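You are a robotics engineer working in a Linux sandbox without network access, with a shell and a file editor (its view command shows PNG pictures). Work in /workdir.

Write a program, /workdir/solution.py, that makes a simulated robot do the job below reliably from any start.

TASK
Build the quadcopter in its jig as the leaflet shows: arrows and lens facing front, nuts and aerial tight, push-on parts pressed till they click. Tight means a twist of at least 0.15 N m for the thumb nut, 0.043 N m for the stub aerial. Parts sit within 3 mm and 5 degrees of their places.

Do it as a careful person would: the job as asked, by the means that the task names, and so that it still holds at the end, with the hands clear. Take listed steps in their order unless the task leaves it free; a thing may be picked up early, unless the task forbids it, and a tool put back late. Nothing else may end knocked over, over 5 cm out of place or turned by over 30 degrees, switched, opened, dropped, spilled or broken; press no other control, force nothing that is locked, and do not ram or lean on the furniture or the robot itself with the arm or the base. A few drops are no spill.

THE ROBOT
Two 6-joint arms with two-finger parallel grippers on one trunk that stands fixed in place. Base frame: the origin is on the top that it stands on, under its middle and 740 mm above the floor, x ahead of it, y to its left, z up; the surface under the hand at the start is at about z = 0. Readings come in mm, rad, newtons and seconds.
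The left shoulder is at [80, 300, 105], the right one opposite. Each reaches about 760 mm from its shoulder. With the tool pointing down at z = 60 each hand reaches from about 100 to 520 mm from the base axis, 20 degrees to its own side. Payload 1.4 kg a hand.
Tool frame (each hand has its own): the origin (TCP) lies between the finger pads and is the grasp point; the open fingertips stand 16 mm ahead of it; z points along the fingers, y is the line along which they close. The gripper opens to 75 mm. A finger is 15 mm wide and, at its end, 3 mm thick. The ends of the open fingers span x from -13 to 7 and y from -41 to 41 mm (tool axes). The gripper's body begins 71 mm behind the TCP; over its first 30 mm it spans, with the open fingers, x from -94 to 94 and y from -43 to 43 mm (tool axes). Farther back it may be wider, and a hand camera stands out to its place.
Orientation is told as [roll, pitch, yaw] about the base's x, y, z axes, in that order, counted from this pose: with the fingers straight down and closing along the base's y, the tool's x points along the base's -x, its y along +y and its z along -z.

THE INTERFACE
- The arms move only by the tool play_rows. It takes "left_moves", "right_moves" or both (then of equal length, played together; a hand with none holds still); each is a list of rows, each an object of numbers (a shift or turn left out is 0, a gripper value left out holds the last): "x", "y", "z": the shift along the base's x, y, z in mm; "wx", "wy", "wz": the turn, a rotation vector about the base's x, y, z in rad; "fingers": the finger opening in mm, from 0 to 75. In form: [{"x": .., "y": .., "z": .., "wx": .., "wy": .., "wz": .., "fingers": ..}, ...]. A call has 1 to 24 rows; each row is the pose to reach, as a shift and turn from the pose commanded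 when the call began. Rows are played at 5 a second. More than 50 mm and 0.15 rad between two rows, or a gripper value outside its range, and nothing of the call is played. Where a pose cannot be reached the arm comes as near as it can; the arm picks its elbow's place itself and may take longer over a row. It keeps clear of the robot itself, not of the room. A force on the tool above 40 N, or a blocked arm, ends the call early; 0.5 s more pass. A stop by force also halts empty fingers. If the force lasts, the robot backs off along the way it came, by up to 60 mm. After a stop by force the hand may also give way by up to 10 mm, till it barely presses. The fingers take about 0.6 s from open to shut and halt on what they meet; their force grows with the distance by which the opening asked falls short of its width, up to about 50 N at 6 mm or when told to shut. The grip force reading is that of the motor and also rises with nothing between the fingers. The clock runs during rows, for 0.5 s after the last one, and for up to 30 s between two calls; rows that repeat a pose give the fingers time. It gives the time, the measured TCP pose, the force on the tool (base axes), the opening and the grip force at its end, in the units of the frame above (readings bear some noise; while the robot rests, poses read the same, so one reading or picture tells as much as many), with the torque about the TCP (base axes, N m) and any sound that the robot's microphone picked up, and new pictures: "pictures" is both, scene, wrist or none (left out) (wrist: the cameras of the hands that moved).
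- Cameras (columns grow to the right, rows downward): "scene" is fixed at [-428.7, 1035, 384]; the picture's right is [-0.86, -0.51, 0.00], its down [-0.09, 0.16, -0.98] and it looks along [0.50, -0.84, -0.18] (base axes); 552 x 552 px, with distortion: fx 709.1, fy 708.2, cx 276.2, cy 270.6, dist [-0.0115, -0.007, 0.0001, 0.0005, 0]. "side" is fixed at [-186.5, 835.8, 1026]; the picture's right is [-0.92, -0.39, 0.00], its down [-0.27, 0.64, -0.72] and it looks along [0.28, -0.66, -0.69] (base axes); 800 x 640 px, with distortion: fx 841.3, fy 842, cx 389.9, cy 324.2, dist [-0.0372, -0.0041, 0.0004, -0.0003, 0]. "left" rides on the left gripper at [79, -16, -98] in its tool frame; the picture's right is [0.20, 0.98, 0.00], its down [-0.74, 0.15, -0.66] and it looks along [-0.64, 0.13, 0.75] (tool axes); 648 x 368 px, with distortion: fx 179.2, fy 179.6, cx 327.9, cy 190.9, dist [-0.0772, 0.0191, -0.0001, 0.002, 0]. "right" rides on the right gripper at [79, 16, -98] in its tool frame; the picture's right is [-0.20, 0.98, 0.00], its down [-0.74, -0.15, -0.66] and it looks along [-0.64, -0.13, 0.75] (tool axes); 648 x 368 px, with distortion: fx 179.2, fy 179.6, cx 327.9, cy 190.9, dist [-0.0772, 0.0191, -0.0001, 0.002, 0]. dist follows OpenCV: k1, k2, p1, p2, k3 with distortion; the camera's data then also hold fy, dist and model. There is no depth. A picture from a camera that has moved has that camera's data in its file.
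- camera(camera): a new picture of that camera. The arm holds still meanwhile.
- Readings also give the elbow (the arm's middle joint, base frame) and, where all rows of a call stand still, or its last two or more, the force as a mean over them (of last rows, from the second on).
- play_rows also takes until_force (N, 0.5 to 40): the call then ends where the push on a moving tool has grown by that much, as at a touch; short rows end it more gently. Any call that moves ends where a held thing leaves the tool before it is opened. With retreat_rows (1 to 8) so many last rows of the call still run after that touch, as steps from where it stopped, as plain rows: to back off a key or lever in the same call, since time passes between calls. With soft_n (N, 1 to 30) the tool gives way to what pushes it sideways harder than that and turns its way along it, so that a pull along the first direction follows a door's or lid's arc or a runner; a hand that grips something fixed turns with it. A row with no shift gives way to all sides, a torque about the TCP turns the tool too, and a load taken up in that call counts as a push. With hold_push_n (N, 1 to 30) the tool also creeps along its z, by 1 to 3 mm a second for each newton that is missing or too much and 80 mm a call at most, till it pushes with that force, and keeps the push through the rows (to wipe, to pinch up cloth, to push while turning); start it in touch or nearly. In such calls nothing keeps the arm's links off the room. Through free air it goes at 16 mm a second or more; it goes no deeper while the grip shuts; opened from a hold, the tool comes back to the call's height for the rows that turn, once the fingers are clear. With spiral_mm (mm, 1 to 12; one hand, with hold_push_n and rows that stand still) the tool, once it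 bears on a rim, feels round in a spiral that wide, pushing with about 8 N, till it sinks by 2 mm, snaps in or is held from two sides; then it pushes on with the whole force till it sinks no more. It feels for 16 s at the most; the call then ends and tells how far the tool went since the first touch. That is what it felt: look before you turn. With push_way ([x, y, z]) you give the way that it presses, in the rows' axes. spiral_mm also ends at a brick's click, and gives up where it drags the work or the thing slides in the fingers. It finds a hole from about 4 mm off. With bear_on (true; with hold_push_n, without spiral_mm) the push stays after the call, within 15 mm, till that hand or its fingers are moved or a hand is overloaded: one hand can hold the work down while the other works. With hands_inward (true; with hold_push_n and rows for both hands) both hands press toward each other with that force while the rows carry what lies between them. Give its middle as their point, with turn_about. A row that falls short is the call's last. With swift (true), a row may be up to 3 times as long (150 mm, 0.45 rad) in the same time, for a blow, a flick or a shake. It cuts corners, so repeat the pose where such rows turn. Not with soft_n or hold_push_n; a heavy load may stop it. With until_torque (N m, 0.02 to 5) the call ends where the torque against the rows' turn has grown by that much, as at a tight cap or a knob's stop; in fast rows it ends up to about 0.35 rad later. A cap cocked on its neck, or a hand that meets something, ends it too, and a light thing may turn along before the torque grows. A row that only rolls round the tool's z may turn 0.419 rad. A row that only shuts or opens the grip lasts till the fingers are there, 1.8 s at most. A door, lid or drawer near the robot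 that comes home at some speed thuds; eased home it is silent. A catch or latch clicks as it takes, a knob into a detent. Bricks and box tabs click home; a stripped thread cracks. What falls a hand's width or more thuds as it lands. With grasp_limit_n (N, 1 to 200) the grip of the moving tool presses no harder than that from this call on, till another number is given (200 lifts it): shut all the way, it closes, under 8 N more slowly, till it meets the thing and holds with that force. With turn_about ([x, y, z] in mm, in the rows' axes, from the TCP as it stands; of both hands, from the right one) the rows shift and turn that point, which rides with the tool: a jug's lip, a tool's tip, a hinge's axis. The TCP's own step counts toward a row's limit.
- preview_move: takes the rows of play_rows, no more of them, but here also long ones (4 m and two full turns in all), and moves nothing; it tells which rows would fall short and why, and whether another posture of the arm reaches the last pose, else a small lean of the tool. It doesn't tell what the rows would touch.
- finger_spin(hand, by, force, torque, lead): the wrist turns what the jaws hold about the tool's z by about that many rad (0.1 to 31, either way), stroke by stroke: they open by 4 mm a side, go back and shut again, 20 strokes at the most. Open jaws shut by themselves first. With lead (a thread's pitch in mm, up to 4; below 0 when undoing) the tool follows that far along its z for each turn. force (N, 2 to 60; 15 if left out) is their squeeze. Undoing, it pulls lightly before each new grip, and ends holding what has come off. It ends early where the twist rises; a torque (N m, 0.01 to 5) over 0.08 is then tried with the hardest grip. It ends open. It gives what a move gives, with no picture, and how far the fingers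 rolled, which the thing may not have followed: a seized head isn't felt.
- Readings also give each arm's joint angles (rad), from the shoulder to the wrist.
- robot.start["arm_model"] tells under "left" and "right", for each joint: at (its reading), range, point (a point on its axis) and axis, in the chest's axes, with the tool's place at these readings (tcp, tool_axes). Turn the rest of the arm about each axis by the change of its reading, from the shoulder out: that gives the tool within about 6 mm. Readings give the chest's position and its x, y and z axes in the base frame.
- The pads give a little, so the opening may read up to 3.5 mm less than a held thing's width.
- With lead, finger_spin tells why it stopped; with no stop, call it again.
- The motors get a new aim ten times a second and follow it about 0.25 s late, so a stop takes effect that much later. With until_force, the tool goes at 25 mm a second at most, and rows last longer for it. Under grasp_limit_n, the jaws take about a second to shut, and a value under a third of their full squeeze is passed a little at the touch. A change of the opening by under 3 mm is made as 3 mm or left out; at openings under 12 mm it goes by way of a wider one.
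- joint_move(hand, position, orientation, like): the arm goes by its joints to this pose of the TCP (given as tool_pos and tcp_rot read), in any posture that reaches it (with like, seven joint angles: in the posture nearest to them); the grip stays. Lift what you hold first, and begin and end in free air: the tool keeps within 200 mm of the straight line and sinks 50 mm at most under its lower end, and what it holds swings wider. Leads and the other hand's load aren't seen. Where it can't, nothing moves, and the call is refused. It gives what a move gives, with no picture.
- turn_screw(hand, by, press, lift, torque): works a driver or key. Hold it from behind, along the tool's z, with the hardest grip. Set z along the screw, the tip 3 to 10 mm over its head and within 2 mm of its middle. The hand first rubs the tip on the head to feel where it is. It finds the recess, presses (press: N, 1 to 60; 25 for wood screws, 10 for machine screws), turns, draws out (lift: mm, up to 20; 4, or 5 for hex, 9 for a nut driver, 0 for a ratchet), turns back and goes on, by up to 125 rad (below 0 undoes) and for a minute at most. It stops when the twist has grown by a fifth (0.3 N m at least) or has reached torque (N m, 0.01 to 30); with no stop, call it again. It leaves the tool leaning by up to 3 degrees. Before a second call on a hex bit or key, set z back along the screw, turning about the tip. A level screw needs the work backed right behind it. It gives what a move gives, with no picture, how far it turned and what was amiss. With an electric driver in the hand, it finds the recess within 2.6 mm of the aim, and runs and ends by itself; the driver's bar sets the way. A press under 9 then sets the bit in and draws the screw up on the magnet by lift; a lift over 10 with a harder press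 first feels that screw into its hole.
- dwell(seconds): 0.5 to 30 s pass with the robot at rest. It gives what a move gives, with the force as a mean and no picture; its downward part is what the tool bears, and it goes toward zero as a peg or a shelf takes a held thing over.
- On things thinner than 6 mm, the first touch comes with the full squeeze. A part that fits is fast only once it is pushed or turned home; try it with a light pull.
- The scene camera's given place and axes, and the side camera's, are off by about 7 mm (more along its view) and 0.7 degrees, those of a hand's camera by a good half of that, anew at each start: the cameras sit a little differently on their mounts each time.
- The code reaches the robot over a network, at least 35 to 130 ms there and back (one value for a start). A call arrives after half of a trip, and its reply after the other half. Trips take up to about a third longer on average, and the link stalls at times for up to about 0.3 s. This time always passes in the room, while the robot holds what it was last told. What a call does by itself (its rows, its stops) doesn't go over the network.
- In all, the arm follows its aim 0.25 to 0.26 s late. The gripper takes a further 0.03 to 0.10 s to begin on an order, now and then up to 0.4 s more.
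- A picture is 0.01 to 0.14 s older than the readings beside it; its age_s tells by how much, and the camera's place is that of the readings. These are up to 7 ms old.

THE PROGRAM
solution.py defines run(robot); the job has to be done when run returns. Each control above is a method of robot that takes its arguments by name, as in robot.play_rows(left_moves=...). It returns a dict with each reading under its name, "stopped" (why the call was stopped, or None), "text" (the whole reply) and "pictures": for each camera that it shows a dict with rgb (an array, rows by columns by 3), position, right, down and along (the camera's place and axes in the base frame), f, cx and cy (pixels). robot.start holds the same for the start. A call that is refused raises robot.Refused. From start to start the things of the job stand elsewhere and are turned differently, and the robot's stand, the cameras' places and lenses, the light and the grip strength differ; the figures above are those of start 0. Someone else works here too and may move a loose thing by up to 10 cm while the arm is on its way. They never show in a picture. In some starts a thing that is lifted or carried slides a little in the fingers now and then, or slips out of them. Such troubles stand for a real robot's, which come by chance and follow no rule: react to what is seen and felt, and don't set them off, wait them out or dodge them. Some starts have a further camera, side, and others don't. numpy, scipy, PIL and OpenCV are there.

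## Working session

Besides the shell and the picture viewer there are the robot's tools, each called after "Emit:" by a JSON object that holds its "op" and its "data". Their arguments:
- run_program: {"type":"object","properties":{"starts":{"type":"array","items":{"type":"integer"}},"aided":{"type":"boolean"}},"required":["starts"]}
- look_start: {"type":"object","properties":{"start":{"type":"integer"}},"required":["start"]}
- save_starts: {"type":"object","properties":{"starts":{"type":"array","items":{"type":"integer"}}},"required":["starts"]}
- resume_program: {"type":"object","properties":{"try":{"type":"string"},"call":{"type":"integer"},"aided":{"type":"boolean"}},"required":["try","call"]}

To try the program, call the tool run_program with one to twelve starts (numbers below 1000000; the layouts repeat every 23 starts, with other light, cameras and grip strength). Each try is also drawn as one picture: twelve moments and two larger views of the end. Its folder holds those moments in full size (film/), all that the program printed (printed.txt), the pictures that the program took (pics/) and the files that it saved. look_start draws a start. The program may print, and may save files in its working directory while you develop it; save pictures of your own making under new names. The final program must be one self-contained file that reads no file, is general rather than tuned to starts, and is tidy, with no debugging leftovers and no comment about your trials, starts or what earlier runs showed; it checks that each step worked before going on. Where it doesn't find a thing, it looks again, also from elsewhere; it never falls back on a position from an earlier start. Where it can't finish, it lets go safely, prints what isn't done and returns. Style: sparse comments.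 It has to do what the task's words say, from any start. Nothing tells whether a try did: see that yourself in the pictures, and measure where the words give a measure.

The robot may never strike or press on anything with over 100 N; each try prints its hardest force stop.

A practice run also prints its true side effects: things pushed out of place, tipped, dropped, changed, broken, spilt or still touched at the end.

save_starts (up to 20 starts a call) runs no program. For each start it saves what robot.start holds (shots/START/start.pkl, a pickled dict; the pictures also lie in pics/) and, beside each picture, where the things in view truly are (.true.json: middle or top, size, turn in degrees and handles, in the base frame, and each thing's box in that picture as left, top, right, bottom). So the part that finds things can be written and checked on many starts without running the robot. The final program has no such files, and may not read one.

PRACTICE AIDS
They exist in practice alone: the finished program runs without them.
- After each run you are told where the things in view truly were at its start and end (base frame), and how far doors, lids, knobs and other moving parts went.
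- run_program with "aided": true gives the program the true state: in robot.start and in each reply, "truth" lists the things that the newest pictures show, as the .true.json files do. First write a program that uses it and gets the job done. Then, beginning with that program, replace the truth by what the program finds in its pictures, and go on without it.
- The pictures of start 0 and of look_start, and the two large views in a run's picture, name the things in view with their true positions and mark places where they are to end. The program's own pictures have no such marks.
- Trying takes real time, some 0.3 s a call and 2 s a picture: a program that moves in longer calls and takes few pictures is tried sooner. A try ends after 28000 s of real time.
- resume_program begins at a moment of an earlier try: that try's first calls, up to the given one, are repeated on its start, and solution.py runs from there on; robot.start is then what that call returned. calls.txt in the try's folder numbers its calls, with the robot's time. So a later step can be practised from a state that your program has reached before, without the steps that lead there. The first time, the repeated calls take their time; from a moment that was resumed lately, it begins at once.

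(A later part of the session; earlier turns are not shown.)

Emit:
{"op": "run_program", "data": {"starts": [159,160,172,161,162,163,165,168,169,170,171]}}

```text
start 159: the program ran to its end; ended at 2092 s after 1016 calls; force stops 0; side effects: none; picture: runs/054_start159/film.png
truly, at the start (base frame, mm): motor arm middle [165.0, 10.0, 14.0], turned 86.0 degrees; motor arm middle [254.0, 304.0, 14.0], turned -169.0 degrees; motor arm middle [406.0, 305.0, 14.0], turned -99.0 degrees; motor arm middle [556.0, 380.0, 14.0], turned -24.0 degrees; power board middle [235.0, -196.0, 10.0], turned -56.0 degrees; small battery middle [322.0, 169.0, 13.0], turned -72.0 degrees; thumb nut middle [275.0, 247.0, 10.0], turned -92.0 degrees; thumb nut middle [211.0, 424.0, 10.0], turned -98.0 degrees; thumb nut middle [196.0, 359.0, 10.0], turned -80.0 degrees; thumb nut middle [245.0, 362.0, 10.0], turned -63.0 degrees; flight controller middle [246.0, -36.0, 5.0], turned -157.0 degrees; dome cover middle [318.0, -402.0, 20.0], turned -122.0 degrees; nose camera middle [347.0, 267.0, 12.0], turned -71.0 degrees; stub aerial middle [356.0, 425.0, 21.0], turned -104.0 degrees; positioning puck middle [348.0, -300.0, 12.0], turned -95.0 degrees; teal propeller middle [421.0, -220.0, 9.0], turned 159.0 degrees
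truly, at the end (base frame, mm): motor arm middle [332.0, -33.0, 44.0], turned -135.0 degrees; motor arm middle [438.0, 72.0, 44.0], turned 44.0 degrees; motor arm middle [437.0, -33.0, 44.0], turned -45.0 degrees; motor arm middle [332.0, 73.0, 44.0], turned 136.0 degrees; power board middle [384.0, 20.0, 44.0], turned -91.0 degrees; small battery middle [453.0, 18.0, 43.0], turned -91.0 degrees; thumb nut middle [419.0, 54.0, 47.0], turned -146.0 degrees; thumb nut middle [351.0, -14.0, 47.0], turned 73.0 degrees; thumb nut middle [351.0, 54.0, 47.0], turned -134.0 degrees; thumb nut middle [419.0, -14.0, 47.0], turned 121.0 degrees; flight controller middle [384.0, 20.0, 54.0], turned -91.0 degrees; dome cover middle [384.0, 20.0, 58.0], turned -108.0 degrees; nose camera middle [319.0, 21.0, 42.0], turned -90.0 degrees; stub aerial middle [384.0, -40.0, 57.0], turned -164.0 degrees; positioning puck middle [386.0, 80.0, 47.0], turned -27.0 degrees; teal propeller middle [464.0, -60.0, 60.0], turned -44.0 degrees
Trying again: the motor arm has slipped out.
The quadcopter is built.

start 160: the program ran to its end; ended at 2096 s after 1102 calls; force stops 0; side effects: none; picture: runs/054_start160/film.png
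truly, at the start (base frame, mm): motor arm middle [270.0, 77.0, 14.0], turned 69.0 degrees; motor arm middle [491.0, 218.0, 14.0], turned 139.0 degrees; motor arm middle [95.0, 59.0, 14.0], turned -2.0 degrees; motor arm middle [190.0, 205.0, 14.0], turned 75.0 degrees; power board middle [148.0, -60.0, 10.0], turned -48.0 degrees; small battery middle [371.0, 140.0, 13.0], turned 7.0 degrees; thumb nut middle [260.0, 269.0, 10.0], turned -72.0 degrees; thumb nut middle [285.0, 349.0, 10.0], turned -8.0 degrees; thumb nut middle [284.0, 201.0, 10.0], turned -83.0 degrees; thumb nut middle [337.0, 242.0, 10.0], turned -128.0 degrees; flight controller middle [170.0, -431.0, 5.0], turned -90.0 degrees; dome cover middle [268.0, -278.0, 20.0], turned -97.0 degrees; nose camera middle [430.0, 336.0, 12.0], turned -172.0 degrees; stub aerial middle [408.0, 235.0, 21.0], turned -106.0 degrees; positioning puck middle [399.0, -251.0, 12.0], turned 126.0 degrees; teal propeller middle [130.0, -474.0, 9.0], turned 7.0 degrees
truly, at the end (base frame, mm): motor arm middle [437.0, -27.0, 44.0], turned 45.0 degrees; motor arm middle [332.0, -133.0, 44.0], turned -135.0 degrees; motor arm middle [333.0, -27.0, 44.0], turned 134.0 degrees; motor arm middle [436.0, -133.0, 44.0], turned -46.0 degrees; power board middle [384.0, -81.0, 44.0], turned -90.0 degrees; small battery middle [453.0, -80.0, 43.0], turned -90.0 degrees; thumb nut middle [351.0, -114.0, 47.0], turned -142.0 degrees; thumb nut middle [351.0, -46.0, 47.0], turned -30.0 degrees; thumb nut middle [419.0, -114.0, 47.0], turned 169.0 degrees; thumb nut middle [419.0, -46.0, 47.0], turned 91.0 degrees; flight controller middle [384.0, -81.0, 54.0], turned -90.0 degrees; dome cover middle [384.0, -81.0, 58.0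], turned -11.0 degrees; nose camera middle [318.0, -80.0, 43.0], turned -90.0 degrees; stub aerial middle [384.0, -140.0, 57.0], turned 148.0 degrees; positioning puck middle [385.0, -20.0, 47.0], turned -124.0 degrees; teal propeller middle [306.0, 1.0, 60.0], turned -45.0 degrees
The quadcopter is built.

start 172: the program ran to its end; ended at 2327 s after 1163 calls; force stops 0; side effects: none; picture: runs/054_start172/film.png
truly, at the start (base frame, mm): motor arm middle [210.0, 119.0, 14.0], turned 168.0 degrees; motor arm middle [141.0, 250.0, 14.0], turned 100.0 degrees; motor arm middle [354.0, 135.0, 14.0], turned 87.0 degrees; motor arm middle [524.0, 270.0, 14.0], turned 145.0 degrees; power board middle [339.0, -258.0, 10.0], turned -108.0 degrees; small battery middle [419.0, 269.0, 13.0], turned -164.0 degrees; thumb nut middle [257.0, 221.0, 10.0], turned 19.0 degrees; thumb nut middle [244.0, 349.0, 10.0], turned 38.0 degrees; thumb nut middle [351.0, 243.0, 10.0], turned -82.0 degrees; thumb nut middle [306.0, 290.0, 10.0], turned -85.0 degrees; flight controller middle [649.0, -477.0, 5.0], turned -141.0 degrees; dome cover middle [352.0, -386.0, 20.0], turned 3.0 degrees; nose camera middle [352.0, 355.0, 12.0], turned 19.0 degrees; stub aerial middle [425.0, 360.0, 7.0], turned 154.0 degrees; positioning puck middle [463.0, -371.0, 12.0], turned 140.0 degrees; teal propeller middle [159.0, -64.0, 9.0], turned 57.0 degrees
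truly, at the end (base frame, mm): motor arm middle [438.0, -28.0, 44.0], turned 46.0 degrees; motor arm middle [332.0, -133.0, 44.0], turned -134.0 degrees; motor arm middle [438.0, -133.0, 44.0], turned -45.0 degrees; motor arm middle [333.0, -27.0, 44.0], turned 134.0 degrees; power board middle [385.0, -80.0, 44.0], turned -91.0 degrees; small battery middle [453.0, -82.0, 43.0], turned 89.0 degrees; thumb nut middle [351.0, -114.0, 47.0], turned -79.0 degrees; thumb nut middle [351.0, -46.0, 47.0], turned -22.0 degrees; thumb nut middle [419.0, -46.0, 47.0], turned -162.0 degrees; thumb nut middle [419.0, -114.0, 47.0], turned -74.0 degrees; flight controller middle [385.0, -80.0, 54.0], turned -91.0 degrees; dome cover middle [385.0, -80.0, 58.0], turned -159.0 degrees; nose camera middle [319.0, -80.0, 42.0], turned -90.0 degrees; stub aerial middle [385.0, -140.0, 57.0], turned 88.0 degrees; positioning puck middle [386.0, -20.0, 47.0], turned -179.0 degrees; teal propeller middle [465.0, -160.0, 60.0], turned 136.0 degrees
The quadcopter is built.

start 161: the program ran to its end; ended at 535 s after 272 calls; force stops 0; side effects: quad frame was pushed out of place; quad nut0 is still touched; picture: runs/054_start161/film.png
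truly, at the start (base frame, mm): motor arm middle [304.0, 113.0, 14.0], turned -177.0 degrees; motor arm middle [166.0, 13.0, 14.0], turned -161.0 degrees; motor arm middle [453.0, 48.0, 14.0], turned 169.0 degrees; motor arm middle [396.0, 188.0, 14.0], turned 98.0 degrees; power board middle [108.0, -134.0, 10.0], turned -150.0 degrees; small battery middle [489.0, 198.0, 13.0], turned 88.0 degrees; thumb nut middle [342.0, 157.0, 10.0], turned -91.0 degrees; thumb nut middle [250.0, 210.0, 10.0], turned -90.0 degrees; thumb nut middle [295.0, 269.0, 10.0], turned -129.0 degrees; thumb nut middle [238.0, 267.0, 10.0], turned -121.0 degrees; flight controller middle [548.0, -389.0, 5.0], turned 136.0 degrees; dome cover middle [246.0, -215.0, 20.0], turned -71.0 degrees; nose camera middle [160.0, 114.0, 12.0], turned 71.0 degrees; stub aerial middle [364.0, 319.0, 7.0], turned -75.0 degrees; positioning puck middle [421.0, -238.0, 12.0], turned -117.0 degrees; teal propeller middle [472.0, -350.0, 9.0], turned -137.0 degrees
truly, at the end (base frame, mm): motor arm middle [270.0, 190.0, 133.0], turned -33.0 degrees; motor arm middle [320.0, 263.0, 123.0], turned 24.0 degrees; motor arm middle [229.0, 324.0, 136.0], turned 127.0 degrees; motor arm middle [171.0, 253.0, 149.0], turned -177.0 degrees; power board middle [248.0, 255.0, 147.0], turned -45.0 degrees; small battery middle [489.0, 198.0, 13.0], turned 88.0 degrees; thumb nut middle [248.0, 302.0, 145.0], turned -70.0 degrees; thumb nut middle [250.0, 210.0, 10.0], turned -90.0 degrees; thumb nut middle [295.0, 269.0, 10.0], turned -129.0 degrees; thumb nut middle [238.0, 267.0, 10.0], turned -121.0 degrees; flight controller middle [548.0, -389.0, 5.0], turned 136.0 degrees; dome cover middle [245.0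, -216.0, 20.0], turned -73.0 degrees; nose camera middle [174.0, 136.0, 11.0], turned -172.0 degrees; stub aerial middle [364.0, 319.0, 7.0], turned -75.0 degrees; positioning puck middle [421.0, -238.0, 12.0], turned -117.0 degrees; teal propeller middle [472.0, -350.0, 9.0], turned -137.0 degrees
Trying again: the thumb nut has slid in the fingers.
While recovering: the left arm was held up on its way.
While recovering: the left arm was held up on its way.
While recovering: the left arm was held up on its way.
Stopping: the thumb nut could not be put down.
While recovering: the left arm was held up on its way.
While recovering: the left arm was held up on its way.
While recovering: the left arm was held up on its way.
Not done: thumb nut (not fitted); thumb nut (not fitted); thumb nut (not fitted); thumb nut (not fitted); flight controller (not fitted); dome cover (not fitted); battery (not fitted); nose camera (not fitted); positioning puck (not fitted); stub aerial (not fitted); orange propeller (not fitted); teal propeller (not fitted); orange propeller (not fitted); teal propeller (not fitted).

start 162: the program ran to its end; ended at 2233 s after 1142 calls; force stops 0; side effects: none; picture: runs/054_start162/film.png
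truly, at the start (base frame, mm): motor arm middle [236.0, -12.0, 14.0], turned -106.0 degrees; motor arm middle [333.0, 321.0, 14.0], turned 145.0 degrees; motor arm middle [382.0, 220.0, 14.0], turned -14.0 degrees; motor arm middle [208.0, 124.0, 14.0], turned 154.0 degrees; power board middle [333.0, -106.0, 10.0], turned -91.0 degrees; small battery middle [116.0, 391.0, 13.0], turned -82.0 degrees; thumb nut middle [235.0, 354.0, 10.0], turned -125.0 degrees; thumb nut middle [181.0, 483.0, 10.0], turned -85.0 degrees; thumb nut middle [457.0, 442.0, 10.0], turned -105.0 degrees; thumb nut middle [337.0, 451.0, 10.0], turned -168.0 degrees; flight controller middle [232.0, -259.0, 5.0], turned 54.0 degrees; dome cover middle [620.0, -245.0, 20.0], turned -177.0 degrees; nose camera middle [610.0, 368.0, 12.0], turned 178.0 degrees; stub aerial middle [428.0, 509.0, 21.0], turned -118.0 degrees; positioning puck middle [302.0, -226.0, 12.0], turned -26.0 degrees; teal propeller middle [141.0, -91.0, 9.0], turned 129.0 degrees
truly, at the end (base frame, mm): motor arm middle [333.0, 123.0, 44.0], turned 134.0 degrees; motor arm middle [332.0, 17.0, 44.0], turned -134.0 degrees; motor arm middle [437.0, 17.0, 44.0], turned -45.0 degrees; motor arm middle [438.0, 123.0, 44.0], turned 45.0 degrees; power board middle [384.0, 70.0, 44.0], turned -91.0 degrees; small battery middle [454.0, 70.0, 43.0], turned -90.0 degrees; thumb nut middle [419.0, 104.0, 47.0], turned -107.0 degrees; thumb nut middle [351.0, 36.0, 47.0], turned -45.0 degrees; thumb nut middle [351.0, 104.0, 47.0], turned -10.0 degrees; thumb nut middle [419.0, 36.0, 47.0], turned 73.0 degrees; flight controller middle [384.0, 70.0, 54.0], turned -91.0 degrees; dome cover middle [384.0, 70.0, 58.0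], turned -88.0 degrees; nose camera middle [319.0, 71.0, 42.0], turned -91.0 degrees; stub aerial middle [384.0, 10.0, 57.0], turned 157.0 degrees; positioning puck middle [386.0, 130.0, 47.0], turned 6.0 degrees; teal propeller middle [464.0, -10.0, 60.0], turned 135.0 degrees
Trying again: the power board has slid in the fingers.
Trying again: the battery has slipped out.
The quadcopter is built.

start 163: the program ran to its end; ended at 2205 s after 1086 calls; force stops 0; side effects: none; picture: runs/054_start163/film.png
truly, at the start (base frame, mm): motor arm middle [234.0, 320.0, 14.0], turned 80.0 degrees; motor arm middle [386.0, 210.0, 14.0], turned -167.0 degrees; motor arm middle [460.0, 300.0, 14.0], turned -62.0 degrees; motor arm middle [340.0, 332.0, 14.0], turned -82.0 degrees; power board middle [226.0, -120.0, 10.0], turned 44.0 degrees; small battery middle [166.0, 398.0, 13.0], turned 51.0 degrees; thumb nut middle [257.0, 421.0, 10.0], turned -65.0 degrees; thumb nut middle [262.0, 485.0, 10.0], turned -63.0 degrees; thumb nut middle [388.0, 401.0, 10.0], turned -86.0 degrees; thumb nut middle [335.0, 497.0, 10.0], turned -96.0 degrees; flight controller middle [201.0, 18.0, 5.0], turned 48.0 degrees; dome cover middle [280.0, -362.0, 20.0], turned -136.0 degrees; nose camera middle [479.0, 400.0, 12.0], turned 145.0 degrees; stub aerial middle [433.0, 460.0, 21.0], turned -92.0 degrees; positioning puck middle [343.0, -112.0, 12.0], turned -175.0 degrees; teal propeller middle [210.0, 108.0, 9.0], turned 105.0 degrees
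truly, at the end (base frame, mm): motor arm middle [332.0, 17.0, 44.0], turned -136.0 degrees; motor arm middle [333.0, 122.0, 44.0], turned 135.0 degrees; motor arm middle [438.0, 17.0, 44.0], turned -45.0 degrees; motor arm middle [437.0, 123.0, 44.0], turned 46.0 degrees; power board middle [384.0, 70.0, 44.0], turned -90.0 degrees; small battery middle [453.0, 69.0, 43.0], turned 90.0 degrees; thumb nut middle [419.0, 103.0, 47.0], turned -36.0 degrees; thumb nut middle [351.0, 35.0, 47.0], turned -7.0 degrees; thumb nut middle [419.0, 35.0, 47.0], turned 176.0 degrees; thumb nut middle [351.0, 103.0, 47.0], turned -175.0 degrees; flight controller middle [384.0, 70.0, 54.0], turned -90.0 degrees; dome cover middle [384.0, 70.0, 58.0], turned -76.0 degrees; nose camera middle [318.0, 69.0, 42.0], turned -89.0 degrees; stub aerial middle [385.0, 9.0, 57.0], turned -166.0 degrees; positioning puck middle [385.0, 129.0, 47.0], turned 101.0 degrees; teal propeller middle [305.0, 149.0, 60.0], turned 135.0 degrees
Trying again: something has been moved.
The quadcopter is built.

start 165: the program ran to its end; ended at 2061 s after 1047 calls; force stops 0; side effects: none; picture: runs/054_start165/film.png
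truly, at the start (base frame, mm): motor arm middle [202.0, 23.0, 14.0], turned -120.0 degrees; motor arm middle [317.0, 288.0, 14.0], turned 35.0 degrees; motor arm middle [371.0, 174.0, 14.0], turned -3.0 degrees; motor arm middle [542.0, 320.0, 14.0], turned -42.0 degrees; power board middle [217.0, -205.0, 10.0], turned 127.0 degrees; small battery middle [244.0, 178.0, 13.0], turned -141.0 degrees; thumb nut middle [191.0, 323.0, 10.0], turned -77.0 degrees; thumb nut middle [136.0, 398.0, 10.0], turned -36.0 degrees; thumb nut middle [403.0, 357.0, 10.0], turned -100.0 degrees; thumb nut middle [318.0, 414.0, 10.0], turned -91.0 degrees; flight controller middle [249.0, -68.0, 5.0], turned -158.0 degrees; dome cover middle [380.0, -388.0, 20.0], turned -167.0 degrees; nose camera middle [507.0, 459.0, 12.0], turned -81.0 degrees; stub aerial middle [371.0, 454.0, 21.0], turned -110.0 degrees; positioning puck middle [392.0, -145.0, 12.0], turned -171.0 degrees; teal propeller middle [280.0, -431.0, 9.0], turned -26.0 degrees
truly, at the end (base frame, mm): motor arm middle [437.0, -33.0, 44.0], turned -46.0 degrees; motor arm middle [438.0, 72.0, 44.0], turned 44.0 degrees; motor arm middle [332.0, -33.0, 44.0], turned -135.0 degrees; motor arm middle [333.0, 73.0, 44.0], turned 135.0 degrees; power board middle [384.0, 20.0, 44.0], turned -90.0 degrees; small battery middle [455.0, 20.0, 43.0], turned -91.0 degrees; thumb nut middle [351.0, 54.0, 47.0], turned -22.0 degrees; thumb nut middle [351.0, -14.0, 47.0], turned -151.0 degrees; thumb nut middle [419.0, -14.0, 47.0], turned 156.0 degrees; thumb nut middle [419.0, 54.0, 47.0], turned -153.0 degrees; flight controller middle [384.0, 20.0, 54.0], turned -90.0 degrees; dome cover middle [384.0, 20.0, 58.0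], turned -151.0 degrees; nose camera middle [318.0, 21.0, 42.0], turned -91.0 degrees; stub aerial middle [384.0, -40.0, 57.0], turned 175.0 degrees; positioning puck middle [385.0, 80.0, 47.0], turned 131.0 degrees; teal propeller middle [306.0, 100.0, 60.0], turned 136.0 degrees
Trying again: the thumb nut has slipped out.
The quadcopter is built.

start 168: the program ran to its end; ended at 2100 s after 1067 calls; force stops 0; side effects: none; picture: runs/054_start168/film.png
truly, at the start (base frame, mm): motor arm middle [472.0, 216.0, 14.0], turned -125.0 degrees; motor arm middle [206.0, 24.0, 14.0], turned -62.0 degrees; motor arm middle [435.0, 348.0, 14.0], turned 2.0 degrees; motor arm middle [262.0, 167.0, 14.0], turned -15.0 degrees; power board middle [300.0, -224.0, 10.0], turned 17.0 degrees; small battery middle [212.0, 225.0, 13.0], turned -5.0 degrees; thumb nut middle [135.0, 313.0, 10.0], turned -103.0 degrees; thumb nut middle [207.0, 331.0, 10.0], turned -96.0 degrees; thumb nut middle [321.0, 303.0, 10.0], turned -54.0 degrees; thumb nut middle [306.0, 436.0, 10.0], turned -83.0 degrees; flight controller middle [433.0, -225.0, 5.0], turned -130.0 degrees; dome cover middle [364.0, -388.0, 20.0], turned 31.0 degrees; nose camera middle [496.0, 443.0, 12.0], turned 136.0 degrees; stub aerial middle [250.0, 430.0, 7.0], turned -137.0 degrees; positioning puck middle [207.0, -78.0, 12.0], turned -89.0 degrees; teal propeller middle [124.0, -169.0, 9.0], turned -175.0 degrees
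truly, at the end (base frame, mm): motor arm middle [331.0, -33.0, 44.0], turned -136.0 degrees; motor arm middle [438.0, 72.0, 44.0], turned 44.0 degrees; motor arm middle [437.0, -34.0, 44.0], turned -46.0 degrees; motor arm middle [332.0, 72.0, 44.0], turned 135.0 degrees; power board middle [385.0, 19.0, 44.0], turned -91.0 degrees; small battery middle [454.0, 20.0, 43.0], turned 90.0 degrees; thumb nut middle [351.0, 54.0, 47.0], turned -134.0 degrees; thumb nut middle [351.0, -14.0, 47.0], turned 88.0 degrees; thumb nut middle [419.0, 53.0, 47.0], turned -116.0 degrees; thumb nut middle [419.0, -15.0, 47.0], turned -112.0 degrees; flight controller middle [385.0, 19.0, 54.0], turned -91.0 degrees; dome cover middle [385.0, 19.0, 58.0], turned 44.0 degrees; nose camera middle [318.0, 20.0, 42.0], turned -90.0 degrees; stub aerial middle [385.0, -41.0, 57.0], turned 159.0 degrees; positioning puck middle [385.0, 79.0, 47.0], turned 80.0 degrees; teal propeller middle [464.0, -61.0, 60.0], turned -45.0 degrees
The quadcopter is built.

start 169: the program ran to its end; ended at 2463 s after 1265 calls; force stops 0; side effects: none; picture: runs/054_start169/film.png
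truly, at the start (base frame, mm): motor arm middle [439.0, 394.0, 14.0], turned 90.0 degrees; motor arm middle [173.0, -28.0, 14.0], turned 145.0 degrees; motor arm middle [445.0, 101.0, 14.0], turned -7.0 degrees; motor arm middle [440.0, 214.0, 14.0], turned 133.0 degrees; power board middle [304.0, -212.0, 10.0], turned 91.0 degrees; small battery middle [277.0, 229.0, 13.0], turned -70.0 degrees; thumb nut middle [173.0, 230.0, 10.0], turned -92.0 degrees; thumb nut middle [220.0, 374.0, 10.0], turned -105.0 degrees; thumb nut middle [354.0, 290.0, 10.0], turned -74.0 degrees; thumb nut middle [216.0, 280.0, 10.0], turned -128.0 degrees; flight controller middle [380.0, -400.0, 5.0], turned -175.0 degrees; dome cover middle [580.0, -340.0, 20.0], turned -159.0 degrees; nose camera middle [589.0, 274.0, 12.0], turned -107.0 degrees; stub aerial middle [529.0, 341.0, 7.0], turned -138.0 degrees; positioning puck middle [438.0, -174.0, 12.0], turned -19.0 degrees; teal propeller middle [349.0, -305.0, 9.0], turned -29.0 degrees
truly, at the end (base frame, mm): motor arm middle [438.0, 23.0, 44.0], turned 44.0 degrees; motor arm middle [437.0, -84.0, 44.0], turned -46.0 degrees; motor arm middle [332.0, -83.0, 44.0], turned -135.0 degrees; motor arm middle [332.0, 24.0, 44.0], turned 135.0 degrees; power board middle [385.0, -30.0, 44.0], turned -91.0 degrees; small battery middle [454.0, -30.0, 43.0], turned -91.0 degrees; thumb nut middle [351.0, 4.0, 47.0], turned -125.0 degrees; thumb nut middle [419.0, -64.0, 47.0], turned 175.0 degrees; thumb nut middle [419.0, 4.0, 47.0], turned -121.0 degrees; thumb nut middle [351.0, -64.0, 47.0], turned 104.0 degrees; flight controller middle [385.0, -30.0, 54.0], turned -91.0 degrees; dome cover middle [385.0, -30.0, 58.0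], turned -160.0 degrees; nose camera middle [319.0, -29.0, 42.0], turned -91.0 degrees; stub aerial middle [384.0, -90.0, 57.0], turned 12.0 degrees; positioning puck middle [386.0, 30.0, 47.0], turned 121.0 degrees; teal propeller middle [464.0, -111.0, 60.0], turned 135.0 degrees
Trying again: the power board is not where it was.
Trying again: the flight controller has slid in the fingers.
Trying again: the battery has slipped out.
Trying again: the left hand has met something.
Trying again: the positioning puck has slipped out.
The quadcopter is built.

start 170: the program ran to its end; ended at 2259 s after 1180 calls; force stops 0; side effects: none; picture: runs/054_start170/film.png
truly, at the start (base frame, mm): motor arm middle [164.0, 255.0, 14.0], turned -78.0 degrees; motor arm middle [239.0, 231.0, 14.0], turned 98.0 degrees; motor arm middle [659.0, 396.0, 14.0], turned -55.0 degrees; motor arm middle [355.0, 265.0, 14.0], turned -55.0 degrees; power board middle [172.0, 59.0, 10.0], turned -17.0 degrees; small battery middle [432.0, 362.0, 13.0], turned 34.0 degrees; thumb nut middle [271.0, 404.0, 10.0], turned 94.0 degrees; thumb nut middle [268.0, 454.0, 10.0], turned -62.0 degrees; thumb nut middle [267.0, 318.0, 10.0], turned -55.0 degrees; thumb nut middle [407.0, 427.0, 10.0], turned -77.0 degrees; flight controller middle [396.0, -269.0, 5.0], turned 156.0 degrees; dome cover middle [169.0, -321.0, 20.0], turned -62.0 degrees; nose camera middle [71.0, 454.0, 12.0], turned -83.0 degrees; stub aerial middle [357.0, 352.0, 21.0], turned -123.0 degrees; positioning puck middle [454.0, -366.0, 12.0], turned 171.0 degrees; teal propeller middle [232.0, -56.0, 9.0], turned 172.0 degrees
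truly, at the end (base frame, mm): motor arm middle [332.0, 17.0, 44.0], turned -136.0 degrees; motor arm middle [438.0, 123.0, 44.0], turned 44.0 degrees; motor arm middle [333.0, 124.0, 44.0], turned 134.0 degrees; motor arm middle [437.0, 17.0, 44.0], turned -45.0 degrees; power board middle [385.0, 71.0, 44.0], turned -91.0 degrees; small battery middle [454.0, 70.0, 43.0], turned 89.0 degrees; thumb nut middle [419.0, 104.0, 47.0], turned 0.0 degrees; thumb nut middle [419.0, 36.0, 47.0], turned 178.0 degrees; thumb nut middle [351.0, 36.0, 47.0], turned -95.0 degrees; thumb nut middle [351.0, 104.0, 47.0], turned -173.0 degrees; dome cover middle [385.0, 71.0, 58.0], turned -178.0 degrees; nose camera middle [319.0, 71.0, 42.0], turned -91.0 degrees; stub aerial middle [384.0, 10.0, 57.0], turned 175.0 degrees; positioning puck middle [386.0, 130.0, 47.0], turned -97.0 degrees; teal propeller middle [306.0, 151.0, 60.0], turned 135.0 degrees; orange propeller middle [304.0, -10.0, 60.0], turned 44.0 degrees
Trying again: something has been moved.
Trying again: the motor arm has slipped out.
Trying again: the thumb nut has slipped out.
Trying again: the flight controller does not go into its place.
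The quadcopter is built.

start 171: the program ran to its end; ended at 2292 s after 1220 calls; force stops 0; side effects: none; picture: runs/054_start171/film.png
truly, at the start (base frame, mm): motor arm middle [521.0, 250.0, 14.0], turned 167.0 degrees; motor arm middle [451.0, 108.0, 14.0], turned 21.0 degrees; motor arm middle [385.0, 185.0, 14.0], turned -6.0 degrees; motor arm middle [253.0, 78.0, 14.0], turned -75.0 degrees; power board middle [289.0, -299.0, 10.0], turned -89.0 degrees; small battery middle [190.0, 327.0, 13.0], turned -133.0 degrees; thumb nut middle [158.0, 186.0, 10.0], turned -69.0 degrees; thumb nut middle [180.0, 235.0, 10.0], turned -121.0 degrees; thumb nut middle [347.0, 258.0, 10.0], turned -125.0 degrees; thumb nut middle [264.0, 227.0, 10.0], turned -81.0 degrees; flight controller middle [221.0, -24.0, 5.0], turned 47.0 degrees; dome cover middle [154.0, -402.0, 20.0], turned 52.0 degrees; nose camera middle [473.0, 184.0, 12.0], turned 170.0 degrees; stub aerial middle [418.0, 331.0, 21.0], turned -68.0 degrees; positioning puck middle [391.0, -248.0, 12.0], turned 40.0 degrees; teal propeller middle [506.0, -413.0, 9.0], turned -144.0 degrees
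truly, at the end (base frame, mm): motor arm middle [332.0, -133.0, 44.0], turned -135.0 degrees; motor arm middle [438.0, -28.0, 44.0], turned 45.0 degrees; motor arm middle [334.0, -26.0, 44.0], turned 134.0 degrees; motor arm middle [437.0, -133.0, 44.0], turned -46.0 degrees; power board middle [384.0, -80.0, 44.0], turned -91.0 degrees; small battery middle [455.0, -81.0, 43.0], turned 90.0 degrees; thumb nut middle [419.0, -114.0, 47.0], turned -146.0 degrees; thumb nut middle [351.0, -46.0, 47.0], turned -108.0 degrees; thumb nut middle [419.0, -46.0, 47.0], turned -165.0 degrees; thumb nut middle [351.0, -114.0, 47.0], turned 25.0 degrees; flight controller middle [384.0, -80.0, 54.0], turned -90.0 degrees; dome cover middle [384.0, -80.0, 58.0], turned -57.0 degrees; nose camera middle [319.0, -79.0, 42.0], turned -90.0 degrees; stub aerial middle [384.0, -140.0, 57.0], turned -25.0 degrees; positioning puck middle [386.0, -20.0, 47.0], turned 105.0 degrees; teal propeller middle [307.0, 1.0, 60.0], turned -46.0 degrees
Trying again: the thumb nut has slipped out.
Trying again: the dome cover has slid in the fingers.
The quadcopter is built.
```

```bash
cd /workdir && sed -n 205,275p runs/054_start161/calls.txt | awk '{printf "%s:%s ",$1,$2}'; echo; python - <<'E'
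import cv2,glob,numpy as np,os,json
key=lambda f:int(os.path.basename(f).split('_')[0])
fs=sorted(glob.glob('/workdir/runs/054_start161/pics/*.png'),key=key)
ims=[]
for f in fs[-12:]:
    im=cv2.imread(f); j=json.load(open(f[:-4]+'.json')); print(f,{k:j[k] for k in j if k in('position','time_s')}); cv2.putText(im,os.path.basename(f),(5,25),0,0.8,(0,255,255),2); ims.append(im)
cv2.imwrite('/workdir/pics/f161.png',np.vstack([np.hstack(ims[i:i+3]) for i in range(0,12,3)]))
ims=[]
for s in (159,160,172,162,163,165,168,169,170,171):
    fs=sorted(glob.glob(f'/workdir/runs/054_start{s}/pics/*.png'),key=key)
    im=cv2.imread(fs[-1])[:260,90:560].copy(); cv2.putText(im,str(s),(5,25),0,0.8,(0,255,255),2); ims.append(im)
ims+=[ims[0]*0]*2
cv2.imwrite('/workdir/pics/end054.png',np.vstack([np.hstack(ims[i:i+4]) for i in range(0,12,4)]))
E
```

```text
205:415.8 206:416.6 207:417.9 208:419.4 209:422.4 210:423.2 211:424.4 212:425.2 213:426.5 214:427.2 215:428.0 216:428.8 217:430.4 218:432.1 219:433.3 220:434.5 221:435.2 222:442.9 223:445.7 224:446.5 225:448.3 226:451.7 227:452.5 228:453.9 229:454.6 230:455.6 231:457.0 232:457.8 233:459.1 234:461.8 235:462.5 236:463.6 237:464.4 238:465.1 239:466.4 240:467.1 241:467.9 242:468.7 243:470.3 244:471.6 245:476.2 246:477.6 247:482.2 248:483.6 249:484.5 250:485.7 251:486.9 252:491.5 253:492.9 254:494.7 255:498.1 256:499.5 257:501.5 258:504.7 259:506.1 260:508.1 261:511.1 262:512.5 263:514.4 264:518.0 265:519.4 266:521.4 267:525.0 268:526.4 269:528.1 270:531.8 271:533.1 272:534.5 
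/workdir/runs/054_start161/pics/226_left.png {'position': [266.8, -1.0, 150.0]}
/workdir/runs/054_start161/pics/231_right.png {'position': [115.0, -117.3, 208.8]}
/workdir/runs/054_start161/pics/234_right.png {'position': [29.5, -158.1, 145.8]}
/workdir/runs/054_start161/pics/238_right.png {'position': [30.6, -159.7, 122.8]}
/workdir/runs/054_start161/pics/243_right.png {'position': [365.3, -162.6, 178.3]}
/workdir/runs/054_start161/pics/245_right.png {'position': [365.7, -165.5, 170.0]}
/workdir/runs/054_start161/pics/254_right.png {'position': [366.0, -162.7, 172.3]}
/workdir/runs/054_start161/pics/258_left.png {'position': [326.0, 183.2, 214.0]}
/workdir/runs/054_start161/pics/261_left.png {'position': [235.1, 190.2, 113.2]}
/workdir/runs/054_start161/pics/266_left.png {'position': [236.2, 190.5, 90.7]}
/workdir/runs/054_start161/pics/269_left.png {'position': [325.7, 10.8, 152.7]}
/workdir/runs/054_start161/pics/272_left.png {'position': [325.0, 11.6, 144.0]}
```

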